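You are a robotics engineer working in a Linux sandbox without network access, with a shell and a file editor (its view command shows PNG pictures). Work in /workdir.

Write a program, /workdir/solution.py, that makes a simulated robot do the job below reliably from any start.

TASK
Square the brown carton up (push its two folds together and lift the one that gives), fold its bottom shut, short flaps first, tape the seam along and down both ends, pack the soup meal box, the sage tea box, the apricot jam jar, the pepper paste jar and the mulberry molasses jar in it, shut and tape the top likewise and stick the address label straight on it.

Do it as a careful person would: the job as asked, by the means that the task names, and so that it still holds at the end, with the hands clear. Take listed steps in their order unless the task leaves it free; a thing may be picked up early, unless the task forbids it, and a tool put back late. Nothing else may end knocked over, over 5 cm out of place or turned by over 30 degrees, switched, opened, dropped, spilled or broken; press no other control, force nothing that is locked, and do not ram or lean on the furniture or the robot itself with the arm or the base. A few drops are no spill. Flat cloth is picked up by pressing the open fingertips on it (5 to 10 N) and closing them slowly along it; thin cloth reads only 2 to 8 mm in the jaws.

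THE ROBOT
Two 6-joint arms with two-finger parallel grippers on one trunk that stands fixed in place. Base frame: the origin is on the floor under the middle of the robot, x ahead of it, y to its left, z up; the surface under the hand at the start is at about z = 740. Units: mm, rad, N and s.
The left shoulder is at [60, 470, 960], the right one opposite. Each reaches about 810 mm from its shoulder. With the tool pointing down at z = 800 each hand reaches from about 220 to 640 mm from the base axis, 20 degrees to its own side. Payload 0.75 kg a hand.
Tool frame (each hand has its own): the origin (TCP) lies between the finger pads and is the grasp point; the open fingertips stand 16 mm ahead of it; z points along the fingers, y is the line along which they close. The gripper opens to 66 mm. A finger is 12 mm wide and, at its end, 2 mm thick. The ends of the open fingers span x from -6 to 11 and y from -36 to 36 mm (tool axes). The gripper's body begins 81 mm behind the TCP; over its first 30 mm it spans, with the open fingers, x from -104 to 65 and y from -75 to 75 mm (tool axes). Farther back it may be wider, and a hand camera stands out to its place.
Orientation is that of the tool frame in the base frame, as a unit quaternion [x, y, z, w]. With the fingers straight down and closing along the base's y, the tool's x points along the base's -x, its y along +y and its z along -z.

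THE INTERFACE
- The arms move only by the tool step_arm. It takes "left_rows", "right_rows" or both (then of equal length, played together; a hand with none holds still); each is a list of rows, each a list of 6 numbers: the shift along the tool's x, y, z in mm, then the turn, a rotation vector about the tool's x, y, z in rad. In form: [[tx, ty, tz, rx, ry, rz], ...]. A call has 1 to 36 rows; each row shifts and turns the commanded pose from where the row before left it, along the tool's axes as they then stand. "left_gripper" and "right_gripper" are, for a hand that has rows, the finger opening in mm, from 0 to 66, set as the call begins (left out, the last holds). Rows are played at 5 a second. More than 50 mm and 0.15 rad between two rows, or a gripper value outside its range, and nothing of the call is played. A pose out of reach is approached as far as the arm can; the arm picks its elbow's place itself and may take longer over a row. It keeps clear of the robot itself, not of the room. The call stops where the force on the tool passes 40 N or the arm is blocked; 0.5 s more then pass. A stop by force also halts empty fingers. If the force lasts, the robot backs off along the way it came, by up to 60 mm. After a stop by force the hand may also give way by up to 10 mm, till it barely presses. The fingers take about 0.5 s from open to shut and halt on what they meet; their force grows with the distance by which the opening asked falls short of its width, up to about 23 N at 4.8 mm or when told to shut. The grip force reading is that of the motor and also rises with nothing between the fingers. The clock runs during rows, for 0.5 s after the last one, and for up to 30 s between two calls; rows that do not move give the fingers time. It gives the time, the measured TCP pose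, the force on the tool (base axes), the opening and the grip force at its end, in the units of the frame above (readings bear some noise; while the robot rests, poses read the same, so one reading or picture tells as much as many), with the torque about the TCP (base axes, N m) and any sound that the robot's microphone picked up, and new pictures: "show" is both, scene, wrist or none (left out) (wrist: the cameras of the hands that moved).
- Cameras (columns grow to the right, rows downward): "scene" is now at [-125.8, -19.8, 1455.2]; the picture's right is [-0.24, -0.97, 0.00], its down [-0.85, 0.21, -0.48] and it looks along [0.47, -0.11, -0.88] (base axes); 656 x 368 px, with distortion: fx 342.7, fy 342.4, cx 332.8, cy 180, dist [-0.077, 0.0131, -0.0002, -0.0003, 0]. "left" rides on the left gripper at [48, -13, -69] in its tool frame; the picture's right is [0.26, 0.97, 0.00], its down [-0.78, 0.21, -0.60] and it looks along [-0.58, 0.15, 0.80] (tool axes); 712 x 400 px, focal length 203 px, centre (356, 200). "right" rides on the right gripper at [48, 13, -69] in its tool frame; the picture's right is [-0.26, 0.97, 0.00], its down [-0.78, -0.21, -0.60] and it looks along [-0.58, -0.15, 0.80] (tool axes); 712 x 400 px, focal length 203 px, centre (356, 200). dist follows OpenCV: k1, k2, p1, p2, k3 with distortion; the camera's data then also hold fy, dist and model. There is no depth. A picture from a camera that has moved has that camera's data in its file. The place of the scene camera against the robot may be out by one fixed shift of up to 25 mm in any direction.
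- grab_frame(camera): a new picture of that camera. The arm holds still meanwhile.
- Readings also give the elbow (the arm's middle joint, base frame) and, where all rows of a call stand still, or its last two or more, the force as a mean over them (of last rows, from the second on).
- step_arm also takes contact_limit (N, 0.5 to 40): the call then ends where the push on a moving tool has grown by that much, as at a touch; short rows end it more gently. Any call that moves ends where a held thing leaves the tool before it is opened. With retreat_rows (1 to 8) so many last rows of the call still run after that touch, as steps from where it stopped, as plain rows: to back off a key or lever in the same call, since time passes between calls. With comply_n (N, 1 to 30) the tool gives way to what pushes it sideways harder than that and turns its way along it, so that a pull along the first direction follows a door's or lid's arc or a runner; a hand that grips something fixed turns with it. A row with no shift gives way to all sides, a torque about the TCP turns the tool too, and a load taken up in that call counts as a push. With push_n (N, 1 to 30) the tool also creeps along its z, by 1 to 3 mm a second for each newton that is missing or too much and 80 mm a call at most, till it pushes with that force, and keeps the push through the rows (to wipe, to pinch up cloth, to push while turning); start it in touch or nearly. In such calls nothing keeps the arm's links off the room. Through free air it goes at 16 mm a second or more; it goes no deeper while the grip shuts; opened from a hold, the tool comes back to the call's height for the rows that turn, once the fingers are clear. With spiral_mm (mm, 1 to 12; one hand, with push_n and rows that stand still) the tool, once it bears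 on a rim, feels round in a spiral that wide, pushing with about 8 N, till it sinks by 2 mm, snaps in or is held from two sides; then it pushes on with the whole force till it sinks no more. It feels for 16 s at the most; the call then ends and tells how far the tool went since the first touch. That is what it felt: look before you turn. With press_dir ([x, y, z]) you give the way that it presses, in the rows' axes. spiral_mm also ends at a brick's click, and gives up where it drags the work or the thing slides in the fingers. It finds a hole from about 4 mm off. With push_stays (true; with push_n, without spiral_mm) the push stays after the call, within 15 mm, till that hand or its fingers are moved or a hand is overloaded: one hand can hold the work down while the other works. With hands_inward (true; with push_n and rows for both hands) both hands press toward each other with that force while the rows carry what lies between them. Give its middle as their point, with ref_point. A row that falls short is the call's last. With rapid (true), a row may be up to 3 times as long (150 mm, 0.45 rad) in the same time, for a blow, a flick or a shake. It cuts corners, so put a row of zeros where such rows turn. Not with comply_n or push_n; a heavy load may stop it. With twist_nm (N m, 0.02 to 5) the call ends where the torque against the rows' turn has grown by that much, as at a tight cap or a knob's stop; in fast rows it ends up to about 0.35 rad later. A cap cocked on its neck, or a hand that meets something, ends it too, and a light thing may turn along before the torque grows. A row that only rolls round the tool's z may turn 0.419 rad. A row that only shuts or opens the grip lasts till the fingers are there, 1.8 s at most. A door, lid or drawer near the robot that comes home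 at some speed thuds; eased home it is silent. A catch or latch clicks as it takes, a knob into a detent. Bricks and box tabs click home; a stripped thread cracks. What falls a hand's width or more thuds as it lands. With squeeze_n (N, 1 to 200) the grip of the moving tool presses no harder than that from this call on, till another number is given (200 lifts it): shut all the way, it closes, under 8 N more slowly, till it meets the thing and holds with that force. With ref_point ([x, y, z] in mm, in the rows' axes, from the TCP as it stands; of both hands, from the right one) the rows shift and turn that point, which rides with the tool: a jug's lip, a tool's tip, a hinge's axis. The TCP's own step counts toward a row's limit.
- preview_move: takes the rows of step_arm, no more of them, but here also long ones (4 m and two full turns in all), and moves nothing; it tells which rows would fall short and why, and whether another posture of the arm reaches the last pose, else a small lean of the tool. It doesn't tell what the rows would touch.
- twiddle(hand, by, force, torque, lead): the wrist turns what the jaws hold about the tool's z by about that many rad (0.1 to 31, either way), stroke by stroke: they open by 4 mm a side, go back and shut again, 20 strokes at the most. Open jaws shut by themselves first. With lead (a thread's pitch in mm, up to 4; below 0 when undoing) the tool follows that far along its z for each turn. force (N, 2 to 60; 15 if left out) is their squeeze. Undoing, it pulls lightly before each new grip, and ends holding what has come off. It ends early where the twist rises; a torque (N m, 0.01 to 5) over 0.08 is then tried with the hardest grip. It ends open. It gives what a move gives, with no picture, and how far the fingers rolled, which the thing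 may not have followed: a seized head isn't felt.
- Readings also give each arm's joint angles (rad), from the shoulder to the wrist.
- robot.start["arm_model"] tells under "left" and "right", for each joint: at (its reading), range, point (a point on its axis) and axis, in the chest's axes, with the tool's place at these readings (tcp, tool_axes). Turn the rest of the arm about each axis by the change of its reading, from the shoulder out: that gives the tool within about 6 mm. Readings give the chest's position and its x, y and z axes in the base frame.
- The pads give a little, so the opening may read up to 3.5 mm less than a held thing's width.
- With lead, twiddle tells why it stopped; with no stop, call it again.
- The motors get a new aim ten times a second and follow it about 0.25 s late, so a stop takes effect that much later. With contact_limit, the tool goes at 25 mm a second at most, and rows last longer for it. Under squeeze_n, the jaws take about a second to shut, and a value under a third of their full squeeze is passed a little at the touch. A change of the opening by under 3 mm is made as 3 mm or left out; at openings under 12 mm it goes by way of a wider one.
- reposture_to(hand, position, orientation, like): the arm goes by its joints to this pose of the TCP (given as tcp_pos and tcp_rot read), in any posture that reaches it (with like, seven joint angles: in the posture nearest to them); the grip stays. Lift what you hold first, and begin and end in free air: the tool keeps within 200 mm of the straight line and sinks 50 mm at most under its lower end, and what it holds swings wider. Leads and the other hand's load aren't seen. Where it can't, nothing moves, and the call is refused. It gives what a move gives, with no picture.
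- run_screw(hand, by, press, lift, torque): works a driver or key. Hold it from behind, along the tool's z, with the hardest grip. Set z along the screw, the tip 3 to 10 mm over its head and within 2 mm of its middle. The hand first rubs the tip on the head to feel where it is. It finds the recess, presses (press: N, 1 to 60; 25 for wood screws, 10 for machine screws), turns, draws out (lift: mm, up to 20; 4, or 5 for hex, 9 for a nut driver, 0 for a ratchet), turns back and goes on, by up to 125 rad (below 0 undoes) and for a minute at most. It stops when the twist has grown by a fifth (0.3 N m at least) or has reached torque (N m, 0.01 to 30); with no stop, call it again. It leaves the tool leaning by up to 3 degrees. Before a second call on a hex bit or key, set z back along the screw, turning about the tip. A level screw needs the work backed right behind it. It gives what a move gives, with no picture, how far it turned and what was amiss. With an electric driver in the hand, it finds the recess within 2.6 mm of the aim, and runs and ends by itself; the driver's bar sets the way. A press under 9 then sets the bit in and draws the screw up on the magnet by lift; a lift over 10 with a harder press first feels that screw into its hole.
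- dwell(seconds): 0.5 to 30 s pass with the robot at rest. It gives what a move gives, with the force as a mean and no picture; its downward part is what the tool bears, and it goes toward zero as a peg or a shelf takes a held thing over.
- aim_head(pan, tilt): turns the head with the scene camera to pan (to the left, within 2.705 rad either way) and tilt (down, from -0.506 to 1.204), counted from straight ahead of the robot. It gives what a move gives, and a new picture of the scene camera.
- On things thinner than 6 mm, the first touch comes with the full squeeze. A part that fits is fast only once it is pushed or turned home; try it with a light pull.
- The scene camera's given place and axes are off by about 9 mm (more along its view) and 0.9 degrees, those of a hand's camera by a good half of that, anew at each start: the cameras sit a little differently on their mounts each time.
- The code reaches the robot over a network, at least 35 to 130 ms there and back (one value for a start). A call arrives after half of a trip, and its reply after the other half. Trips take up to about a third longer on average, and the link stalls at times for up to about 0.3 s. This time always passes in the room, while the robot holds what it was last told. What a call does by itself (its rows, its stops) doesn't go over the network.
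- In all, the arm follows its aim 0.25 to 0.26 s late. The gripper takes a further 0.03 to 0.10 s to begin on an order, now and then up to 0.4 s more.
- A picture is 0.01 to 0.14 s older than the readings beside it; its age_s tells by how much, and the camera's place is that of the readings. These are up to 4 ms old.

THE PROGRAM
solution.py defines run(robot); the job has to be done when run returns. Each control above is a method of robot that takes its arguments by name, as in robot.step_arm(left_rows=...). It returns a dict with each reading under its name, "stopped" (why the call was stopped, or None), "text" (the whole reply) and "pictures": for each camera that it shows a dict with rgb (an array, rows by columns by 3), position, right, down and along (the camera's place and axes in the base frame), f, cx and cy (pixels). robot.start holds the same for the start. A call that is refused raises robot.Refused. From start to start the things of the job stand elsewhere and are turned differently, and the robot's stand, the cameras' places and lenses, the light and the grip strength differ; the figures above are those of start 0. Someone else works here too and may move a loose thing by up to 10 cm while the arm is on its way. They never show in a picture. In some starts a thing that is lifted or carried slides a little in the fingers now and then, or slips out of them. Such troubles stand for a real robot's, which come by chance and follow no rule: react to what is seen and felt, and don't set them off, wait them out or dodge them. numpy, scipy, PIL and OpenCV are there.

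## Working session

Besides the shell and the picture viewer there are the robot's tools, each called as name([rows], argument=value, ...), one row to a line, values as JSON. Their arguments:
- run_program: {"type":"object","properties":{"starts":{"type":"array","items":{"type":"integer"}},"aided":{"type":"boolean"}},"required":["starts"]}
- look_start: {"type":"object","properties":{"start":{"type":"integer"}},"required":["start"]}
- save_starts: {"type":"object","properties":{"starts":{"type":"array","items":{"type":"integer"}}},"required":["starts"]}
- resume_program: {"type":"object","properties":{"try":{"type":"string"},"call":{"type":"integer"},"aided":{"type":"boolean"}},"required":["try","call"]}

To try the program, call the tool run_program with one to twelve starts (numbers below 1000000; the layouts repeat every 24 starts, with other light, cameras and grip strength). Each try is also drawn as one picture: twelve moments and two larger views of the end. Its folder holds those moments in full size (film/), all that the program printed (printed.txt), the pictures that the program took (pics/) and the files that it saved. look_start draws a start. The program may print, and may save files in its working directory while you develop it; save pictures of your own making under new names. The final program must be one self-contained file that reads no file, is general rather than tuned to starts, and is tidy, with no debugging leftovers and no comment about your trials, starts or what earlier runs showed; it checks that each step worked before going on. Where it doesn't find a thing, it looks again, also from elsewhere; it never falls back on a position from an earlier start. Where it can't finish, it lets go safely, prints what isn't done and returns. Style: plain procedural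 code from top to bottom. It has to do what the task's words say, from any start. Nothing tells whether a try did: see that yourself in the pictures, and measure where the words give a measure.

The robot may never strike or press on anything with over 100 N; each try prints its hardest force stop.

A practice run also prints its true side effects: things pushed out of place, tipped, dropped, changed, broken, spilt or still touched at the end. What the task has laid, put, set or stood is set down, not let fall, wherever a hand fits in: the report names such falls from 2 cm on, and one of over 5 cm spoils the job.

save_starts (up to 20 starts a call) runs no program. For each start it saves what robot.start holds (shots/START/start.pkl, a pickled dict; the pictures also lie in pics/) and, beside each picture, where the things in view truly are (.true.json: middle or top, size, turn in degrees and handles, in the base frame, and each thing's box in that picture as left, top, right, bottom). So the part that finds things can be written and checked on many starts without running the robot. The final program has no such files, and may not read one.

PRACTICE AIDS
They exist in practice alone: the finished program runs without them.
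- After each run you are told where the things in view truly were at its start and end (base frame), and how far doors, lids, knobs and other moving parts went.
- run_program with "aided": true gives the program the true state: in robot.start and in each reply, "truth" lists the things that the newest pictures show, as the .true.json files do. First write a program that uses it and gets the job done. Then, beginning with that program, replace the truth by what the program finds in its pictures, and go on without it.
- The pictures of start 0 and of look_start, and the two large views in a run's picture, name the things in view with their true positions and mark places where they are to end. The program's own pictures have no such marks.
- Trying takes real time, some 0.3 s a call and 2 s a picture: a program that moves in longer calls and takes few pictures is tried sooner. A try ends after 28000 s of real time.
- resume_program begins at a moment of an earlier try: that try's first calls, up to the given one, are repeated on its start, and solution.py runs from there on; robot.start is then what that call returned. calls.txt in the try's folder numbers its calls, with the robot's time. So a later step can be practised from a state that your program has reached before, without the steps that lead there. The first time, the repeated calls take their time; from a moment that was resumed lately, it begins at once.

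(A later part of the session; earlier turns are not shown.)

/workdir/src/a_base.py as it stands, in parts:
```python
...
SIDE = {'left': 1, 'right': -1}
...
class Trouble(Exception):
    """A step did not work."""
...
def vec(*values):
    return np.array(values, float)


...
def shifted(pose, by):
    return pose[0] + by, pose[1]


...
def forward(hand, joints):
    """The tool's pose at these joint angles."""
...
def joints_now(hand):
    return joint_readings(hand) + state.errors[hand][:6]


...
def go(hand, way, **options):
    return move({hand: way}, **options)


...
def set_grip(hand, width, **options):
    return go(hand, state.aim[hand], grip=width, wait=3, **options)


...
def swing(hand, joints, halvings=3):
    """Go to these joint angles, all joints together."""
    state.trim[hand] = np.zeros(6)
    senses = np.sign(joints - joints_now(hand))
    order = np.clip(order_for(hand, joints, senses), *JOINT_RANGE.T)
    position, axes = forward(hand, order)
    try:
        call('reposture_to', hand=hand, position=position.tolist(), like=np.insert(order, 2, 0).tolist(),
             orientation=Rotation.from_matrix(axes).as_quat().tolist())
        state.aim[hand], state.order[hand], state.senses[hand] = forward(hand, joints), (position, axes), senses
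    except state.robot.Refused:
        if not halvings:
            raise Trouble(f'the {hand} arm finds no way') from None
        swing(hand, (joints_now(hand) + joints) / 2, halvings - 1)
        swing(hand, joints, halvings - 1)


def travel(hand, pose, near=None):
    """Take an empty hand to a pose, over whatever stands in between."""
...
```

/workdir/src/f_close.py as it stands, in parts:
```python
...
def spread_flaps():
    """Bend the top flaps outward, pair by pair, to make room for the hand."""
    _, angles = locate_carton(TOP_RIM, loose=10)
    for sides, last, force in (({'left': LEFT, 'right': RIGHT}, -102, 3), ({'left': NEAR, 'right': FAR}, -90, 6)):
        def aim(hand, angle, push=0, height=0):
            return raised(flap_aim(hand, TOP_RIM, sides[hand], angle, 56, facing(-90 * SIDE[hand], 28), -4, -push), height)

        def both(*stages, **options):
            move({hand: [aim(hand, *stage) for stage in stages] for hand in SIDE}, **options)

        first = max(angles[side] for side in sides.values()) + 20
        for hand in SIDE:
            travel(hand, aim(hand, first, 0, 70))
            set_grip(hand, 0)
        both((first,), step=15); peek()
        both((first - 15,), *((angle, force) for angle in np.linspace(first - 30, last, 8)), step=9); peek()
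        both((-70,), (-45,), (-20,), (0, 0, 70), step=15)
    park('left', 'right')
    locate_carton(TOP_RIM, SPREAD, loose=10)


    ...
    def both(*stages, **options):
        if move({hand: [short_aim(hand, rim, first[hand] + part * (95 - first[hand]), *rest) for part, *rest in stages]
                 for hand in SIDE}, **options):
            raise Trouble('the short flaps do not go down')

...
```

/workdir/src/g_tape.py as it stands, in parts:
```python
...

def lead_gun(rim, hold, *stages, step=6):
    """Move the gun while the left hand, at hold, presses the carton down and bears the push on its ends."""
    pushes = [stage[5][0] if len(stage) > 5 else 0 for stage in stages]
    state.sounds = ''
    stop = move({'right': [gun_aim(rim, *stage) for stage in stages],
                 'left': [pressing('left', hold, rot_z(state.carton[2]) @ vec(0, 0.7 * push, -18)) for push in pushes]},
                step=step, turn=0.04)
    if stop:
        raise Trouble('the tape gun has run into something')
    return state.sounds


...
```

run_program(starts=[50,314,289,269,33,34], aided=true)

```text
start 50: the program ran to its end; ended at 1197 s after 579 calls; force stops 0; side effects: none; picture: runs/149_start50/film.png
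truly, at the start (base frame, mm): soup meal box middle [467.0, 75.0, 754.0], turned 82.0 degrees; brown carton inside top [423.0, -200.0, 818.0], turned -61.0 degrees; sage tea box middle [364.0, 56.0, 753.0], turned 161.0 degrees; apricot jam jar middle [447.0, 167.0, 770.0], turned -81.0 degrees; pepper paste jar middle [564.0, 270.0, 770.0], turned 8.0 degrees; mulberry molasses jar middle [408.0, 289.0, 770.0], turned -156.0 degrees; address label middle [646.0, 110.0, 815.0], turned -62.0 degrees; brown carton left bottom flap middle [371.0, -189.0, 748.0], turned to 0.0 degrees (shut 90.0, open 0.0); brown carton front bottom flap middle [385.0, -221.0, 742.0], turned to 0.0 degrees (shut 90.0, open 0.0); brown carton left wall middle [445.0, -147.0, 748.0], turned to 2.0 degrees (shut 90.0, open 0.0); brown carton left top flap middle [519.0, -106.0, 748.0], turned to 0.0 degrees (shut 90.0, open 0.0); brown carton back bottom flap middle [458.0, -352.0, 751.0], turned to 0.0 degrees (shut 90.0, open 0.0); brown carton front top flap middle [540.0, -135.0, 742.0], turned to 0.0 degrees (shut 90.0, open 0.0); brown carton back wall middle [535.0, -309.0, 751.0], turned to 178.0 degrees (shut 90.0, open 0.0); brown carton back top flap middle [613.0, -266.0, 751.0], turned to 0.0 degrees (shut 90.0, open 0.0); red tape gun middle [514.0, -506.0, 769.0], turned 10.0 degrees
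truly, at the end (base frame, mm): brown carton middle [449.0, -174.0, 792.0], turned -89.0 degrees; address label middle [402.0, -171.0, 845.0], turned -179.0 degrees; brown carton right top flap middle [374.0, -249.0, 839.0], turned to 90.0 degrees (shut 90.0, open 0.0); brown carton right wall middle [374.0, -287.0, 792.0], turned to 89.9 degrees (shut 90.0, open 0.0); brown carton back top flap middle [333.0, -177.0, 843.0], turned to 90.3 degrees (shut 90.0, open 0.0); red tape gun middle [521.0, -505.0, 769.0], turned 9.0 degrees
truly, parts that move: brown carton left bottom flap turns from 90 (shut) to 0 (open) degrees: 0 at the start, 0 to 109.4 on the way, 89.7 at the end; brown carton front bottom flap turns from 90 (shut) to 0 (open) degrees: 0 at the start, 0 to 90.3 on the way, 90.1 at the end; brown carton left wall turns from 90 (shut) to 0 (open) degrees: 2 at the start, 2 to 135.1 on the way, 89.9 at the end; brown carton left top flap turns from 90 (shut) to 0 (open) degrees: 0 at the start, -104.8 to 109.9 on the way, 90 at the end; brown carton back bottom flap turns from 90 (shut) to 0 (open) degrees: 0 at the start, -17 to 90.3 on the way, 90.1 at the end; brown carton front top flap turns from 90 (shut) to 0 (open) degrees: 0 at the start, -97.7 to 90.3 on the way, 90.3 at the end; brown carton back wall turns from 90 (shut) to 0 (open) degrees: 178 at the start, 45 to 178 on the way, 90.1 at the end; brown carton back top flap turns from 90 (shut) to 0 (open) degrees: 0 at the start, -96.5 to 90.3 on the way, 90.3 at the end
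#159 fold_short_flaps.both l[ 351 -112  941] F[-2  3  2] w35 r[ 360 -272  939] F[ 1 -1  1] w35 STOP stopped in row 5 (left hand): the held thing left the tool; the comman
#450 fold_shut.bend_long_flaps r[ 476 -193  909] F[-2 -1  0] w0 STOP stopped in row 8 (left hand): the held thing left the tool; the comman
get_ready 3 calibrate 48 survey 49 clear_goods 97 square_up 137 stand_bottom_up 149 fold_shut 187 tape 249 turn_over 267 stand_top_up 279 spread_flaps 301 pack 320 pack 339 pack 373 pack 392 pack 412 push_carton 419 fold_shut 468 tape 531 stick_label 579

start 314: the program ran to its end; ended at 1195 s after 599 calls; force stops 0; side effects: none; picture: runs/149_start314/film.png
truly, at the start (base frame, mm): brown carton middle [462.0, -178.0, 742.0], turned -61.0 degrees; soup meal box middle [467.0, 75.0, 754.0], turned 82.0 degrees; brown carton inside top [423.0, -200.0, 818.0], turned -61.0 degrees; sage tea box middle [364.0, 56.0, 753.0], turned 161.0 degrees; apricot jam jar middle [447.0, 167.0, 770.0], turned -81.0 degrees; pepper paste jar middle [564.0, 270.0, 770.0], turned 8.0 degrees; mulberry molasses jar middle [408.0, 289.0, 770.0], turned -156.0 degrees; address label middle [646.0, 110.0, 815.0], turned -62.0 degrees; brown carton left bottom flap middle [371.0, -189.0, 748.0], turned to 0.0 degrees (shut 90.0, open 0.0); brown carton front bottom flap middle [385.0, -221.0, 742.0], turned to 0.0 degrees (shut 90.0, open 0.0); brown carton left wall middle [445.0, -147.0, 748.0], turned to 2.0 degrees (shut 90.0, open 0.0); label feeder middle [669.0, 122.0, 777.0], turned -62.0 degrees; brown carton left top flap middle [519.0, -106.0, 748.0], turned to 0.0 degrees (shut 90.0, open 0.0); brown carton front top flap middle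 [540.0, -135.0, 742.0], turned to 0.0 degrees (shut 90.0, open 0.0); brown carton back bottom flap middle [458.0, -352.0, 751.0], turned to 0.0 degrees (shut 90.0, open 0.0); brown carton back wall middle [535.0, -309.0, 751.0], turned to 178.0 degrees (shut 90.0, open 0.0)
truly, at the end (base frame, mm): brown carton middle [452.0, -145.0, 792.0], turned -90.0 degrees; address label middle [405.0, -139.0, 845.0], turned 180.0 degrees; brown carton right top flap middle [375.0, -219.0, 839.0], turned to 90.0 degrees (shut 90.0, open 0.0); brown carton right wall middle [375.0, -257.0, 792.0], turned to 89.9 degrees (shut 90.0, open 0.0); red tape gun middle [525.0, -507.0, 769.0], turned 9.0 degrees
truly, parts that move: brown carton left bottom flap turns from 90 (shut) to 0 (open) degrees: 0 at the start, 0 to 109.5 on the way, 89.7 at the end; brown carton front bottom flap turns from 90 (shut) to 0 (open) degrees: 0 at the start, 0 to 90.3 on the way, 90 at the end; brown carton left wall turns from 90 (shut) to 0 (open) degrees: 2 at the start, 2 to 135.1 on the way, 89.9 at the end; brown carton left top flap turns from 90 (shut) to 0 (open) degrees: 0 at the start, -106.1 to 109.6 on the way, 90 at the end; brown carton front top flap turns from 90 (shut) to 0 (open) degrees: 0 at the start, -102 to 90.3 on the way, 90.3 at the end; brown carton back bottom flap turns from 90 (shut) to 0 (open) degrees: 0 at the start, -16.3 to 90.3 on the way, 90.1 at the end; brown carton back wall turns from 90 (shut) to 0 (open) degrees: 178 at the start, 45 to 178 on the way, 90.1 at the end; brown carton back top flap turns from 90 (shut) to 0 (open) degrees: 0 at the start, -96.2 to 90.3 on the way, 90.3 at the end
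get_ready 3 calibrate 48 survey 49 clear_goods 113 square_up 154 stand_bottom_up 166 fold_shut 203 tape 264 turn_over 282 stand_top_up 294 spread_flaps 316 pack 335 pack 354 pack 373 pack 394 pack 418 push_carton 425 fold_shut 473 tape 534 stick_label 596

start 289: the program ran to its end; ended at 1217 s after 606 calls; force stops 0; side effects: none; picture: runs/149_start289/film.png
truly, at the start (base frame, mm): brown carton middle [395.0, -125.0, 742.0], turned -90.0 degrees; soup meal box middle [389.0, 46.0, 754.0], turned 100.0 degrees; brown carton inside top [350.0, -125.0, 818.0], turned -90.0 degrees; sage tea box middle [405.0, 160.0, 753.0], turned -90.0 degrees; apricot jam jar middle [375.0, 254.0, 770.0], turned 74.0 degrees; pepper paste jar middle [564.0, -27.0, 770.0], turned -94.0 degrees; mulberry molasses jar middle [284.0, 251.0, 770.0], turned -175.0 degrees; address label middle [520.0, 85.0, 815.0], turned -90.0 degrees; brown carton left bottom flap middle [310.0, -90.0, 748.0], turned to 0.0 degrees (shut 90.0, open 0.0); brown carton left wall middle [395.0, -90.0, 748.0], turned to 2.0 degrees (shut 90.0, open 0.0); brown carton front bottom flap middle [306.0, -125.0, 742.0], turned to 0.0 degrees (shut 90.0, open 0.0); brown carton left top flap middle [480.0, -90.0, 748.0], turned to 0.0 degrees (shut 90.0, open 0.0); brown carton front top flap middle [484.0, -125.0, 742.0], turned to 0.0 degrees (shut 90.0, open 0.0); brown carton back bottom flap middle [306.0, -275.0, 751.0], turned to 0.0 degrees (shut 90.0, open 0.0); brown carton back wall middle [395.0, -275.0, 751.0], turned to 178.0 degrees (shut 90.0, open 0.0); brown carton back top flap middle [484.0, -275.0, 751.0], turned to 0.0 degrees (shut 90.0, open 0.0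)
truly, at the end (base frame, mm): brown carton middle [429.0, -175.0, 792.0], turned -89.0 degrees; address label middle [383.0, -170.0, 845.0], turned -179.0 degrees; red tape gun middle [420.0, -502.0, 769.0], turned 10.0 degrees; brown carton right top flap middle [353.0, -250.0, 839.0], turned to 90.0 degrees (shut 90.0, open 0.0); brown carton right wall middle [353.0, -288.0, 792.0], turned to 89.8 degrees (shut 90.0, open 0.0); brown carton back top flap middle [313.0, -177.0, 843.0], turned to 90.3 degrees (shut 90.0, open 0.0)
truly, parts that move: brown carton left bottom flap turns from 90 (shut) to 0 (open) degrees: 0 at the start, 0 to 110.2 on the way, 89.7 at the end; brown carton left wall turns from 90 (shut) to 0 (open) degrees: 2 at the start, 2 to 135.1 on the way, 89.8 at the end; brown carton front bottom flap turns from 90 (shut) to 0 (open) degrees: 0 at the start, 0 to 90.3 on the way, 90 at the end; brown carton left top flap turns from 90 (shut) to 0 (open) degrees: 0 at the start, -104.1 to 109.4 on the way, 90 at the end; brown carton front top flap turns from 90 (shut) to 0 (open) degrees: 0 at the start, -98.7 to 90.3 on the way, 90.3 at the end; brown carton back bottom flap turns from 90 (shut) to 0 (open) degrees: 0 at the start, -16.5 to 90.3 on the way, 90 at the end; brown carton back wall turns from 90 (shut) to 0 (open) degrees: 178 at the start, 45 to 178 on the way, 90.2 at the end; brown carton back top flap turns from 90 (shut) to 0 (open) degrees: 0 at the start, -96.4 to 90.3 on the way, 90.3 at the end
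#184 fold_short_flaps.both l[ 309 -111  936] F[0 1 2] w26 r[ 312 -275  937] F[-2 -2  3] w25 STOP stopped in row 4 (right hand): the held thing left the tool; the comma
get_ready 3 calibrate 48 survey 49 clear_goods 117 square_up 160 stand_bottom_up 172 fold_shut 210 tape 271 turn_over 289 stand_top_up 301 spread_flaps 323 pack 359 pack 378 pack 397 pack 416 pack 439 push_carton 446 fold_shut 493 tape 554 stick_label 604

start 269: the program ran to its end; ended at 1425 s after 706 calls; force stops 0; side effects: none; picture: runs/149_start269/film.png
truly, at the start (base frame, mm): brown carton middle [517.0, -196.0, 742.0], turned -84.0 degrees; soup meal box middle [491.0, 46.0, 754.0], turned 113.0 degrees; brown carton inside top [472.0, -200.0, 818.0], turned -84.0 degrees; sage tea box middle [484.0, 156.0, 753.0], turned 14.0 degrees; apricot jam jar middle [357.0, -8.0, 770.0], turned -111.0 degrees; pepper paste jar middle [350.0, 102.0, 770.0], turned -80.0 degrees; mulberry molasses jar middle [326.0, 181.0, 770.0], turned 20.0 degrees; address label middle [595.0, 32.0, 815.0], turned -95.0 degrees; brown carton left bottom flap middle [429.0, -169.0, 748.0], turned to 0.0 degrees (shut 90.0, open 0.0); brown carton front bottom flap middle [428.0, -205.0, 742.0], turned to 0.0 degrees (shut 90.0, open 0.0); brown carton left wall middle [513.0, -161.0, 748.0], turned to 2.0 degrees (shut 90.0, open 0.0); brown carton back bottom flap middle [443.0, -354.0, 751.0], turned to 0.0 degrees (shut 90.0, open 0.0); label feeder middle [621.0, 30.0, 777.0], turned -95.0 degrees; brown carton back wall middle [532.0, -345.0, 751.0], turned to 178.0 degrees (shut 90.0, open 0.0); brown carton left top flap middle [598.0, -152.0, 748.0], turned to 0.0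 degrees (shut 90.0, open 0.0); brown carton front top flap middle [605.0, -187.0, 742.0], turned to 0.0 degrees (shut 90.0, open 0.0)
truly, at the end (base frame, mm): brown carton middle [436.0, -172.0, 792.0], turned -89.0 degrees; address label middle [389.0, -168.0, 845.0], turned -180.0 degrees; brown carton right top flap middle [359.0, -248.0, 839.0], turned to 90.0 degrees (shut 90.0, open 0.0); brown carton right wall middle [360.0, -286.0, 792.0], turned to 89.6 degrees (shut 90.0, open 0.0); red tape gun middle [475.0, -551.0, 769.0], turned 9.0 degrees; brown carton back top flap middle [320.0, -175.0, 843.0], turned to 90.3 degrees (shut 90.0, open 0.0)
truly, parts that move: brown carton left bottom flap turns from 90 (shut) to 0 (open) degrees: 0 at the start, 0 to 108.5 on the way, 89.7 at the end; brown carton front bottom flap turns from 90 (shut) to 0 (open) degrees: 0 at the start, -0.4 to 90.3 on the way, 90 at the end; brown carton left wall turns from 90 (shut) to 0 (open) degrees: 2 at the start, 2 to 135.1 on the way, 89.6 at the end; brown carton back bottom flap turns from 90 (shut) to 0 (open) degrees: 0 at the start, -15.6 to 90.3 on the way, 90 at the end; brown carton back wall turns from 90 (shut) to 0 (open) degrees: 178 at the start, 45 to 178 on the way, 90.4 at the end; brown carton left top flap turns from 90 (shut) to 0 (open) degrees: 0 at the start, -101.8 to 106.9 on the way, 90 at the end; brown carton front top flap turns from 90 (shut) to 0 (open) degrees: 0 at the start, -97.6 to 90.3 on the way, 90.3 at the end; brown carton back top flap turns from 90 (shut) to 0 (open) degrees: 0 at the start, -95 to 90.3 on the way, 90.3 at the end
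#218 fold_short_flaps.both l[ 307 -112  940] F[0 2 2] w36 r[ 312 -273  942] F[-2 -2  3] w35 STOP stopped in row 3 (left hand): the held thing left the tool; the comman
#221 fold_short_flaps.both l[ 309 -110  935] F[-2  5  2] w24 r[ 315 -275  936] F[-1 -3  2] w24 STOP stopped in row 4 (left hand): the held thing left the tool; the comman
#488 fold_short_flaps.both l[312 -98 862] F[0 3 1] w26 r[ 311 -261  860] F[-1  0  1] w26 STOP stopped in row 4 (right hand): the held thing left the tool; the comma
get_ready 3 calibrate 49 survey 50 clear_goods 136 square_up 196 stand_bottom_up 208 fold_shut 247 tape 308 turn_over 326 stand_top_up 338 spread_flaps 360 pack 380 pack 400 pack 419 pack 438 pack 458 push_carton 465 fold_shut 514 tape 651 stick_label 703

start 33: the program ran to its end; ended at 1018 s after 513 calls; force stops 0; side effects: none; picture: runs/149_start33/film.png
truly, at the start (base frame, mm): brown carton middle [445.0, -75.0, 742.0], turned -90.0 degrees; soup meal box middle [422.0, 96.0, 754.0], turned 0.0 degrees; brown carton inside top [400.0, -75.0, 818.0], turned -90.0 degrees; sage tea box middle [455.0, 210.0, 753.0], turned -90.0 degrees; apricot jam jar middle [349.0, 120.0, 770.0], turned 83.0 degrees; pepper paste jar middle [490.0, 285.0, 770.0], turned 82.0 degrees; mulberry molasses jar middle [343.0, 239.0, 770.0], turned -113.0 degrees; address label middle [570.0, 135.0, 815.0], turned -90.0 degrees; label feeder middle [596.0, 135.0, 777.0], turned -90.0 degrees; brown carton left bottom flap middle [360.0, -40.0, 748.0], turned to 0.0 degrees (shut 90.0, open 0.0); brown carton front bottom flap middle [356.0, -75.0, 742.0], turned to 0.0 degrees (shut 90.0, open 0.0); brown carton left wall middle [445.0, -40.0, 748.0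], turned to 2.0 degrees (shut 90.0, open 0.0); brown carton back bottom flap middle [356.0, -225.0, 751.0], turned to 0.0 degrees (shut 90.0, open 0.0); brown carton left top flap middle [530.0, -40.0, 748.0], turned to 0.0 degrees (shut 90.0, open 0.0); brown carton back wall middle [445.0, -225.0, 751.0], turned to 178.0 degrees (shut 90.0, open 0.0); brown carton front top flap middle [534.0, -75.0, 742.0], turned to 0.0 degrees (shut 90.0, open 0.0)
truly, at the end (base frame, mm): brown carton middle [428.0, -181.0, 792.0], turned -91.0 degrees; pepper paste jar middle [393.0, -159.0, 776.0], turned 52.0 degrees; mulberry molasses jar middle [319.0, -162.0, 776.0], turned 113.0 degrees; address label middle [570.0, 135.0, 815.0], turned -90.0 degrees; brown carton right top flap middle [350.0, -255.0, 841.0], turned to 87.3 degrees (shut 90.0, open 0.0)
truly, parts that move: brown carton left bottom flap turns from 90 (shut) to 0 (open) degrees: 0 at the start, 0 to 106.3 on the way, 89.7 at the end; brown carton front bottom flap turns from 90 (shut) to 0 (open) degrees: 0 at the start, 0 to 90.3 on the way, 90.1 at the end; brown carton left wall turns from 90 (shut) to 0 (open) degrees: 2 at the start, 2 to 135.1 on the way, 89.6 at the end; brown carton back bottom flap turns from 90 (shut) to 0 (open) degrees: 0 at the start, -15.3 to 90.3 on the way, 90 at the end; brown carton left top flap turns from 90 (shut) to 0 (open) degrees: 0 at the start, -103.5 to 104.9 on the way, 87.2 at the end; brown carton back wall turns from 90 (shut) to 0 (open) degrees: 178 at the start, 45 to 178 on the way, 90.4 at the end; brown carton front top flap turns from 90 (shut) to 0 (open) degrees: 0 at the start, -96.8 to 90.3 on the way, 49.4 at the end; brown carton back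 top flap turns from 90 (shut) to 0 (open) degrees: 0 at the start, -94 to 90.3 on the way, 50.5 at the end
#510 tape.take_gun r[ 378 -482 1205] F[ 1 -1  1] w0 heard: thud STOP stopped in row 17 (right hand): the held thing left the tool; the comm
FAILED tape Trouble('the tape gun is not in the hand as it should be') [('tape', 205), ('take_gun', 45), ('measure_gun', 68)]
get_ready 3 calibrate 48 survey 49 clear_goods 145 square_up 185 stand_bottom_up 197 fold_shut 234 tape 295 turn_over 313 stand_top_up 325 spread_flaps 347 pack 367 pack 386 pack 405 pack 424 pack 444 push_carton 451 fold_shut 499 failed 512

start 34: the program ran to its end; ended at 613 s after 324 calls; force stops 0; side effects: none; picture: runs/149_start34/film.png
truly, at the start (base frame, mm): brown carton middle [380.0, -197.0, 742.0], turned -94.0 degrees; soup meal box middle [477.0, 59.0, 754.0], turned 40.0 degrees; brown carton inside top [336.0, -194.0, 818.0], turned -94.0 degrees; sage tea box middle [525.0, 180.0, 753.0], turned 80.0 degrees; apricot jam jar middle [367.0, 8.0, 770.0], turned -179.0 degrees; pepper paste jar middle [310.0, 116.0, 770.0], turned 78.0 degrees; mulberry molasses jar middle [322.0, 264.0, 770.0], turned -172.0 degrees; address label middle [603.0, 50.0, 815.0], turned -117.0 degrees; brown carton left wall middle [383.0, -162.0, 748.0], turned to 2.0 degrees (shut 90.0, open 0.0); brown carton left bottom flap middle [298.0, -156.0, 748.0], turned to 0.0 degrees (shut 90.0, open 0.0); brown carton front bottom flap middle [291.0, -190.0, 742.0], turned to 0.0 degrees (shut 90.0, open 0.0); brown carton left top flap middle [467.0, -168.0, 748.0], turned to 0.0 degrees (shut 90.0, open 0.0); brown carton back wall middle [369.0, -346.0, 751.0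], turned to 178.0 degrees (shut 90.0, open 0.0); brown carton front top flap middle [469.0, -203.0, 742.0], turned to 0.0 degrees (shut 90.0, open 0.0); brown carton back bottom flap middle [280.0, -340.0, 751.0], turned to 0.0 degrees (shut 90.0, open 0.0); brown carton back top flap middle [458.0, -353.0, 751.0], turned to 0.0 degrees (shut 90.0, open 0.0)
truly, at the end (base frame, mm): brown carton middle [431.0, -26.0, 792.0], turned -89.0 degrees; soup meal box middle [578.0, 298.0, 754.0], turned 150.0 degrees; brown carton inside top [355.0, -27.0, 748.0], turned -89.0 degrees; sage tea box middle [395.0, 390.0, 753.0], turned 90.0 degrees; apricot jam jar middle [575.0, 389.0, 770.0], turned -119.0 degrees; pepper paste jar middle [493.0, 390.0, 770.0], turned 138.0 degrees; mulberry molasses jar middle [322.0, 264.0, 770.0], turned -172.0 degrees; address label middle [603.0, 50.0, 815.0], turned -117.0 degrees; brown carton back top flap middle [278.0, -29.0, 881.0], turned to 0.9 degrees (shut 90.0, open 0.0); brown carton right top flap middle [358.0, -170.0, 862.0], turned to -52.7 degrees (shut 90.0, open 0.0); brown carton front top flap middle [433.0, -26.0, 881.0], turned to -3.1 degrees (shut 90.0, open 0.0); brown carton back wall middle [278.0, -29.0, 792.0], turned to 90.3 degrees (shut 90.0, open 0.0); brown carton left top flap middle [351.0, 115.0, 862.0], turned to -52.8 degrees (shut 90.0, open 0.0); brown carton right wall middle [357.0, -139.0, 792.0], turned to 89.7 degrees (shut 90.0, open 0.0); brown carton left wall middle [352.0, 84.0, 792.0], turned to 89.7 degrees (shut 90.0, open 0.0); brown carton back bottom flap middle [316.0, -29.0, 742.0], turned to 90.1 degrees (shut 90.0, open 0.0)
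truly, parts that move: brown carton left wall turns from 90 (shut) to 0 (open) degrees: 2 at the start, 2 to 135.1 on the way, 89.7 at the end; brown carton left bottom flap turns from 90 (shut) to 0 (open) degrees: 0 at the start, 0 to 109.4 on the way, 89.8 at the end; brown carton front bottom flap turns from 90 (shut) to 0 (open) degrees: 0 at the start, 0 to 90.3 on the way, 90.2 at the end; brown carton left top flap turns from 90 (shut) to 0 (open) degrees: 0 at the start, -104.2 to 0 on the way, -52.8 at the end; brown carton back wall turns from 90 (shut) to 0 (open) degrees: 178 at the start, 45 to 178 on the way, 90.3 at the end; brown carton front top flap turns from 90 (shut) to 0 (open) degrees: 0 at the start, -14.9 to 4.1 on the way, -3.1 at the end; brown carton back bottom flap turns from 90 (shut) to 0 (open) degrees: 0 at the start, -15.9 to 90.3 on the way, 90.1 at the end; brown carton back top flap turns from 90 (shut) to 0 (open) degrees: 0 at the start, 0 to 8.5 on the way, 0.9 at the end
#197 fold_shut.bend_long_flaps r[ 423 -209  987] F[ 1 -1  0] w0 STOP stopped in row 6 (left hand): the held thing left the tool; the comman
FAILED spread_flaps Trouble('the right arm finds no way') [('spread_flaps', 30), ('travel', 388), ('swing', 367), ('swing', 368), ('swing', 367), ('swing', 366)]
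get_ready 3 calibrate 48 survey 49 clear_goods 121 square_up 164 stand_bottom_up 176 fold_shut 214 tape 276 turn_over 294 stand_top_up 306 failed 319
```

```bash
cd /workdir && sed -n '/== fold_shut: call 499/,$p' runs/149_start33/log.txt | cut -c1-170; echo; sed -n '/== fold_shut: call 234/,/measure_gun.look/p' runs/149_start33/log.txt | grep -v lag| cut -c1-170; echo; sed -n '/== stand_top_up/,$p' runs/149_start34/log.txt | grep -v lag | tail -12 | cut -c1-330
```

```text
== fold_shut: call 499
#500 travel.swing r[ 357 -491  894] F[1 0 3] w0
#501 take_gun.set_grip r[ 355 -490  891] F[ 0 -1  1] w66
      lag [-2  1 -2]
#502 take_gun.look
#503 take_gun.look C[428, -182, 792] y-90 t90 bT50 bW90 fT49 lT87 lW89 rT87 rW89
#504 tape.take_gun r[ 389 -485  807] F[-5  0  2] w66
      lag [0 0 0]
#505 tape.take_gun r[ 398 -484  768] F[-3  0  4] w66
      lag [-1 -1  0]
#506 tape.take_gun r[ 400 -483  768] F[-4  0  2] w22
      lag [1 0 0]
#507 tape.take_gun r[ 629 -443 1001] F[-11   0  -8] w22
#508 tape.take_gun r[ 648 -436  998] F[-12  -1  -8] w22
      lag [-2  0 -4]
#509 take_gun.set_grip r[ 649 -436  999] F[-10   0  -7] w22
      lag [-1 -1 -4]
#510 tape.take_gun r[ 378 -482 1205] F[ 1 -1  1] w0 heard: thud STOP stopped in row 17 (right hand): the held thing left the tool; the comm
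      lag [0 0 0]
#511 measure_gun.look
#512 measure_gun.look C[428, -181, 792] y-91 t90 rT87
      gun [-8.   4.7 21.1  1.   0.   0. ] 0.01
FAILED tape Trouble('the tape gun is not in the hand as it should be') [('tape', 205), ('take_gun', 45), ('measure_gun', 68)]
== failed: call 512
#513 look C[428, -181, 792] y-91 t90 rT87
get_ready 3 calibrate 48 survey 49 clear_goods 145 square_up 185 stand_bottom_up 197 fold_shut 234 tape 295 turn_over 313 stand_top_up 325 spread_flaps 347 pack 367 pack 

== fold_shut: call 234
#235 travel.swing r[ 360 -493  894] F[0 0 3] w0
#236 take_gun.set_grip r[ 359 -492  893] F[ 2 -1  2] w66
#237 take_gun.look
#238 take_gun.look C[279, -204, 866] y-90 t90 bB52 bW91 fB52 lB88 rB88 rW88
#239 tape.take_gun r[ 379 -488  807] F[-4  0  2] w66
#240 tape.take_gun r[ 391 -485  767] F[-4  0  2] w66
#241 tape.take_gun r[ 393 -484  767] F[-3 -1  2] w22
#242 tape.take_gun r[ 620 -443 1000] F[-11   0  -7] w22
#243 tape.take_gun r[ 640 -439  998] F[-11  -1  -7] w22
#244 take_gun.set_grip r[ 640 -439 1000] F[-9 -1 -5] w22
#245 tape.take_gun r[ 378 -479 1199] F[ 1  0 -8] w22
#246 measure_gun.look

#316 spread_flaps.both l[347  89 977] F[ 0  1 -4] w0 r[ 352 -144  977] F[ 0 -1 -4] w0
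#317 travel.swing l[291 -22 975] F[-5  7 -2] w0
#318 spread_flaps.set_grip l[292 -23 976] F[-5  7 -2] w0
#318 REFUSED ['spread_flaps', 'travel', 'swing'] it found no way there; nothing moved
#318 REFUSED ['spread_flaps', 'travel', 'swing', 'swing'] it found no way there; nothing moved
#319 swing.swing r[ 368 -117  981] F[-4 -5 -1] w0
#319 REFUSED ['spread_flaps', 'travel', 'swing', 'swing', 'swing'] it found no way there; nothing moved
#319 REFUSED ['spread_flaps', 'travel', 'swing', 'swing', 'swing', 'swing'] it found no way there; nothing moved
FAILED spread_flaps Trouble('the right arm finds no way') [('spread_flaps', 30), ('travel', 388), ('swing', 367), ('swing', 368), ('swing', 367), ('swing', 366)]
== failed: call 319
#320 look C[431, -26, 792] y-89 t90 bB90 bW90 fT-3 lT-52 lW89 rB89 rT-52 rW89
get_ready 3 calibrate 48 survey 49 clear_goods 121 square_up 164 stand_bottom_up 176 fold_shut 214 tape 276 turn_over 294 stand_top_up 306 failed 319
```

View /workdir/runs/149_start33/film.png

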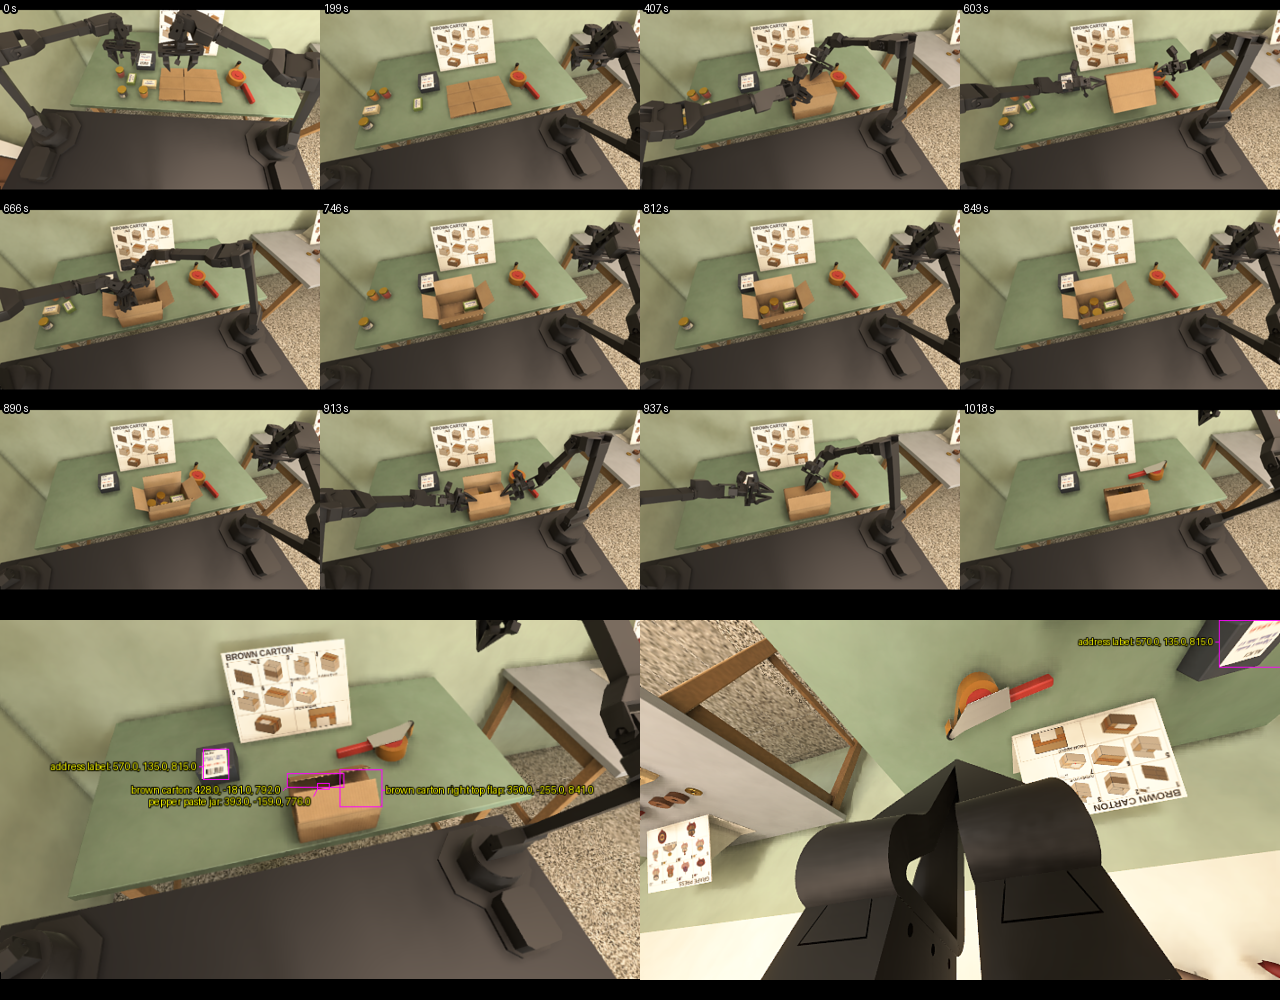

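```bash
cd /workdir && python3 - <<'E'
def sub(p,a,b):
    s=open(p).read(); assert a in s,(p,a); open(p,'w').write(s.replace(a,b))
sub('src/a_base.py','''        if not halvings:
            raise Trouble(f'the {hand} arm finds no way') from None
        swing(hand, (joints_now(hand) + joints) / 2, halvings - 1)
        swing(hand, joints, halvings - 1)
''','''        if halvings:
            swing(hand, (joints_now(hand) + joints) / 2, halvings - 1)
            swing(hand, joints, halvings - 1)
        elif go(hand, forward(hand, joints), step=10):
            raise Trouble(f'the {hand} arm finds no way') from None
''')
sub('src/f_close.py','''            travel(hand, aim(hand, first, 0, 70))
            set_grip(hand, 0)
        both((first,), step=15); peek()''','''            travel(hand, shifted(aim(hand, first, 0, 80), vec(0, 45 * SIDE[hand], 0)))
            set_grip(hand, 0)
        both((first, 0, 50), (first,), step=15); peek()''')
E
awk '$1>=243&&$1<=246 || $1>=507&&$1<=511' runs/149_start33/calls.txt; sed -n '/== fold_shut: call 514/,/== tape/p' runs/149_start269/log.txt | grep -E 'taped|  gun|lead_gun' | sed 's/tape_seam.//; s/lead_gun //' | cut -c1-130 | head -40
```

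```text
243 468.5 s step_arm
244 469.9 s step_arm
245 473.9 s step_arm
246 475.0 s dwell
507 1009.6 s step_arm
508 1010.6 s step_arm
509 1012.1 s step_arm
510 1016.9 s step_arm
511 1018.0 s dwell
      gun [-5.4 -0.3 19.1 -0.   0.   0. ] 0.34
#534 l[ 283 -140  859] F[ 0 -4 26] w40 r[ 352  -89 1065] F[-5 -8 -8] w22
#535 line_up.l[ 283 -140  859] F[ 0 -3 25] w40 r[ 354  -55 1030] F[-5 -9 -6] w22
      gun [-3.  -2.4 16.7 -0.8 -2.6  1.1] 0.57
#538 l[ 282 -141  860] F[-1  7 19] w40 r[ 349  -77 1070] F[ 6  8 -1] w22 heard: rip, snap, rip, rip
#539 line_up.l[ 282 -140  860] F[-1  7 20] w40 r[ 374 -126 1137] F[ 0  0 -9] w22
      gun [-3.1  1.  17.8  0.7 -4.5 -4.4] 0.61
#542 l[ 281 -141  860] F[ 0  5 20] w40 r[ 349 -159 1084] F[4 4 3] w22
#543 l[ 282 -141  861] F[ 0  4 18] w40 r[ 348 -154 1085] F[-3 -2  6] w22 heard: rip
#544 l[ 285 -141  860] F[-1 -1 22] w40 r[ 340 -365 1063] F[ 2  3 10] w23 heard: rip, rip, rip, rip, rip, rip
#545 l[ 285 -141  860] F[ 0 -1 23] w40 r[ 341 -424 1048] F[ 1  2 11] w23 heard: rip
#547 l[ 349 -146  859] F[-1  4 25] w40 r[ 341 -425 1047] F[ 0 -2  9] w23
#548 l[ 349 -146  860] F[-1  2 24] w40 r[ 342 -497 1017] F[-2  4 -5] w22
#549 line_up.l[ 349 -146  860] F[-1  2 23] w40 r[ 349 -497  988] F[ 1 -1 -1] w22
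      gun [-4.   1.8 17.2 -0.1  3.8 -0.6] 0.27
#552 l[ 337 -155  860] F[ 2 -4 15] w40 r[ 351 -483  956] F[  1 -10   0] w23
#553 l[ 349 -147  860] F[-1  3 25] w40 r[ 354 -498  955] F[-1  0 -8] w23 heard: snap
#554 line_up.l[ 349 -147  860] F[-2  3 24] w40 r[ 353 -497  989] F[-1  2 -9] w23
      gun [ -8.5   0.3  20.2  -5.1   6.9 -11.4] 0.26
#557 l[ 337 -155  860] F[ 0  0 16] w40 r[ 345 -480  954] F[  0 -10   0] w23
#558 l[ 349 -148  860] F[ 3 -8 23] w40 r[ 354 -496  954] F[-1  1 -7] w23
#559 line_up.l[ 349 -147  859] F[ 0 -2 24] w40 r[ 353 -495  987] F[ 0  1 -9] w23
      gun [ -8.8   2.1  20.5  -4.7  -0.2 -12.4] 0.26
#562 l[ 337 -154  860] F[-1  2 15] w40 r[ 348 -480  955] F[  1 -10   0] w23
#563 l[ 349 -148  860] F[ 2 -4 24] w40 r[ 345 -497  954] F[ 0  1 -8] w23
#564 l[ 338 -154  859] F[ 0  0 17] w40 r[ 347 -456  978] F[  3 -10  -4] w23
#565 l[ 338 -154  860] F[ 0  0 17] w40 r[ 346 -439  991] F[-2 -6 -6] w23
#566 l[ 338 -154  860] F[ 0  0 18] w40 r[ 346 -426 1000] F[-3 -9 -5] w23
#567 l[ 338 -154  860] F[ 1  0 18] w40 r[ 347 -413 1008] F[ -2 -10  -6] w23
#568 l[ 338 -154  860] F[ 0  0 17] w40 r[ 348 -400 1016] F[ -2 -12  -4] w23
#569 l[ 338 -154  860] F[ 0  0 17] w40 r[ 349 -386 1025] F[ -2 -12  -2] w23
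#570 l[ 350 -147  860] F[ 2 -8 24] w40 r[ 346 -453 1144] F[-4  1 -8] w23
#580 is_taped.look C[434, -178, 792] y-90 t90 bT90 rT90 rW89
      taped .############################################
      taped ############
      taped ........####
      gun [-4.5  2.  17.3  0.7  0.   0. ] 0.45
#610 l[ 284 -140  860] F[-2  1 25] w40 r[ 352  -84 1067] F[-3 -6 -7] w22
#611 line_up.l[ 284 -140  860] F[-1  1 26] w40 r[ 352  -49 1032] F[-5 -8 -7] w22
      gun [-3.6  2.4 16.   0.7 -2.5 -0.3] 0.47
```

run_program(starts=[33,34], aided=true)

```text
start 33: the program ran to its end; ended at 1001 s after 533 calls; force stops 1, the hardest at 40 N; side effects: none; picture: runs/150_start33/film.png
truly, at the start (base frame, mm): brown carton middle [445.0, -75.0, 742.0], turned -90.0 degrees; soup meal box middle [422.0, 96.0, 754.0], turned 0.0 degrees; brown carton inside top [400.0, -75.0, 818.0], turned -90.0 degrees; sage tea box middle [455.0, 210.0, 753.0], turned -90.0 degrees; apricot jam jar middle [349.0, 120.0, 770.0], turned 83.0 degrees; pepper paste jar middle [490.0, 285.0, 770.0], turned 82.0 degrees; mulberry molasses jar middle [343.0, 239.0, 770.0], turned -113.0 degrees; address label middle [570.0, 135.0, 815.0], turned -90.0 degrees; label feeder middle [596.0, 135.0, 777.0], turned -90.0 degrees; brown carton left bottom flap middle [360.0, -40.0, 748.0], turned to 0.0 degrees (shut 90.0, open 0.0); brown carton front bottom flap middle [356.0, -75.0, 742.0], turned to 0.0 degrees (shut 90.0, open 0.0); brown carton left wall middle [445.0, -40.0, 748.0], turned to 2.0 degrees (shut 90.0, open 0.0); brown carton back bottom flap middle [356.0, -225.0, 751.0], turned to 0.0 degrees (shut 90.0, open 0.0); brown carton left top flap middle [530.0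, -40.0, 748.0], turned to 0.0 degrees (shut 90.0, open 0.0); brown carton back wall middle [445.0, -225.0, 751.0], turned to 178.0 degrees (shut 90.0, open 0.0); brown carton front top flap middle [534.0, -75.0, 742.0], turned to 0.0 degrees (shut 90.0, open 0.0)
truly, at the end (base frame, mm): brown carton middle [423.0, -26.0, 792.0], turned -89.0 degrees; soup meal box middle [521.0, 485.0, 754.0], turned 179.0 degrees; brown carton inside top [346.0, -28.0, 748.0], turned -89.0 degrees; sage tea box middle [466.0, 489.0, 765.0], turned 179.0 degrees; apricot jam jar middle [581.0, 486.0, 770.0], turned 112.0 degrees; pepper paste jar middle [579.0, 412.0, 770.0], turned 55.0 degrees; mulberry molasses jar middle [378.0, 488.0, 770.0], turned -67.0 degrees; address label middle [570.0, 135.0, 815.0], turned -90.0 degrees; red tape gun middle [472.0, -452.0, 769.0], turned 10.0 degrees; brown carton right top flap middle [350.0, -170.0, 863.0], turned to -52.2 degrees (shut 90.0, open 0.0)
truly, parts that move: brown carton left bottom flap turns from 90 (shut) to 0 (open) degrees: 0 at the start, 0 to 107 on the way, 89.8 at the end; brown carton front bottom flap turns from 90 (shut) to 0 (open) degrees: 0 at the start, 0 to 90.3 on the way, 90.1 at the end; brown carton left wall turns from 90 (shut) to 0 (open) degrees: 2 at the start, 2 to 135 on the way, 90 at the end; brown carton back bottom flap turns from 90 (shut) to 0 (open) degrees: 0 at the start, -15.4 to 90.3 on the way, 90.1 at the end; brown carton left top flap turns from 90 (shut) to 0 (open) degrees: 0 at the start, -104.4 to 0 on the way, -52.8 at the end; brown carton back wall turns from 90 (shut) to 0 (open) degrees: 178 at the start, 45 to 178 on the way, 90 at the end; brown carton front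 top flap turns from 90 (shut) to 0 (open) degrees: 0 at the start, -98.1 to 2.9 on the way, -49.3 at the end; brown carton back top flap turns from 90 (shut) to 0 (open) degrees: 0 at the start, -95.6 to 5 on the way, -47.7 at the end
#215 fold_short_flaps.both l[ 317 -113  934] F[-1  3  1] w25 r[ 321 -278  936] F[-2 -1  2] w25 STOP stopped in row 4 (right hand): the held thing left the tool; the comma
#454 shift_good.set_down l[484 490 792] F[-1  0  3] w49 STOP stopped in row 3 (left hand): the force on the tool passed its limit a
FAILED pack Trouble('the soup meal box cannot be packed') [('pack', 73)]
get_ready 3 calibrate 48 survey 49 clear_goods 149 square_up 191 stand_bottom_up 203 fold_shut 241 tape 360 turn_over 378 stand_top_up 390 spread_flaps 412 failed 532

start 34: the program ran to its end; ended at 1212 s after 610 calls; force stops 0; side effects: none; picture: runs/150_start34/film.png
truly, at the start (base frame, mm): brown carton middle [380.0, -197.0, 742.0], turned -94.0 degrees; soup meal box middle [477.0, 59.0, 754.0], turned 40.0 degrees; brown carton inside top [336.0, -194.0, 818.0], turned -94.0 degrees; sage tea box middle [525.0, 180.0, 753.0], turned 80.0 degrees; apricot jam jar middle [367.0, 8.0, 770.0], turned -179.0 degrees; pepper paste jar middle [310.0, 116.0, 770.0], turned 78.0 degrees; mulberry molasses jar middle [322.0, 264.0, 770.0], turned -172.0 degrees; address label middle [603.0, 50.0, 815.0], turned -117.0 degrees; brown carton left wall middle [383.0, -162.0, 748.0], turned to 2.0 degrees (shut 90.0, open 0.0); brown carton left bottom flap middle [298.0, -156.0, 748.0], turned to 0.0 degrees (shut 90.0, open 0.0); brown carton front bottom flap middle [291.0, -190.0, 742.0], turned to 0.0 degrees (shut 90.0, open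 0.0); brown carton left top flap middle [467.0, -168.0, 748.0], turned to 0.0 degrees (shut 90.0, open 0.0); brown carton back wall middle [369.0, -346.0, 751.0], turned to 178.0 degrees (shut 90.0, open 0.0); brown carton front top flap middle [469.0, -203.0, 742.0], turned to 0.0 degrees (shut 90.0, open 0.0); brown carton back bottom flap middle [280.0, -340.0, 751.0], turned to 0.0 degrees (shut 90.0, open 0.0); brown carton back top flap middle [458.0, -353.0, 751.0], turned to 0.0 degrees (shut 90.0, open 0.0)
truly, at the end (base frame, mm): brown carton middle [433.0, -176.0, 792.0], turned -89.0 degrees; address label middle [387.0, -174.0, 845.0], turned -180.0 degrees; brown carton right top flap middle [357.0, -251.0, 839.0], turned to 90.0 degrees (shut 90.0, open 0.0); brown carton right wall middle [357.0, -289.0, 792.0], turned to 89.8 degrees (shut 90.0, open 0.0); brown carton back top flap middle [318.0, -178.0, 843.0], turned to 90.3 degrees (shut 90.0, open 0.0)
truly, parts that move: brown carton left wall turns from 90 (shut) to 0 (open) degrees: 2 at the start, 2 to 135.1 on the way, 89.8 at the end; brown carton left bottom flap turns from 90 (shut) to 0 (open) degrees: 0 at the start, 0 to 109 on the way, 89.7 at the end; brown carton front bottom flap turns from 90 (shut) to 0 (open) degrees: 0 at the start, 0 to 90.3 on the way, 90 at the end; brown carton left top flap turns from 90 (shut) to 0 (open) degrees: 0 at the start, -104.5 to 108 on the way, 90 at the end; brown carton back wall turns from 90 (shut) to 0 (open) degrees: 178 at the start, 45 to 178 on the way, 90.2 at the end; brown carton front top flap turns from 90 (shut) to 0 (open) degrees: 0 at the start, -100.1 to 90.3 on the way, 90.3 at the end; brown carton back bottom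 flap turns from 90 (shut) to 0 (open) degrees: 0 at the start, -16.2 to 90.3 on the way, 90 at the end; brown carton back top flap turns from 90 (shut) to 0 (open) degrees: 0 at the start, -96.5 to 90.3 on the way, 90.3 at the end
#195 fold_short_flaps.both l[ 311 -110  935] F[-2  4  2] w25 r[ 317 -276  936] F[0 0 0] w26 STOP stopped in row 4 (right hand): the held thing left the tool; the comma
#541 tape.put_gun_back r[ 438 -578  922] F[-3  0 -2] w0 STOP stopped in row 26 (right hand): the held thing left the tool; the comm
get_ready 3 calibrate 48 survey 49 clear_goods 128 square_up 171 stand_bottom_up 183 fold_shut 221 tape 284 turn_over 302 stand_top_up 314 spread_flaps 336 pack 356 pack 375 pack 394 pack 417 pack 438 push_carton 445 fold_shut 492 tape 556 stick_label 608
```

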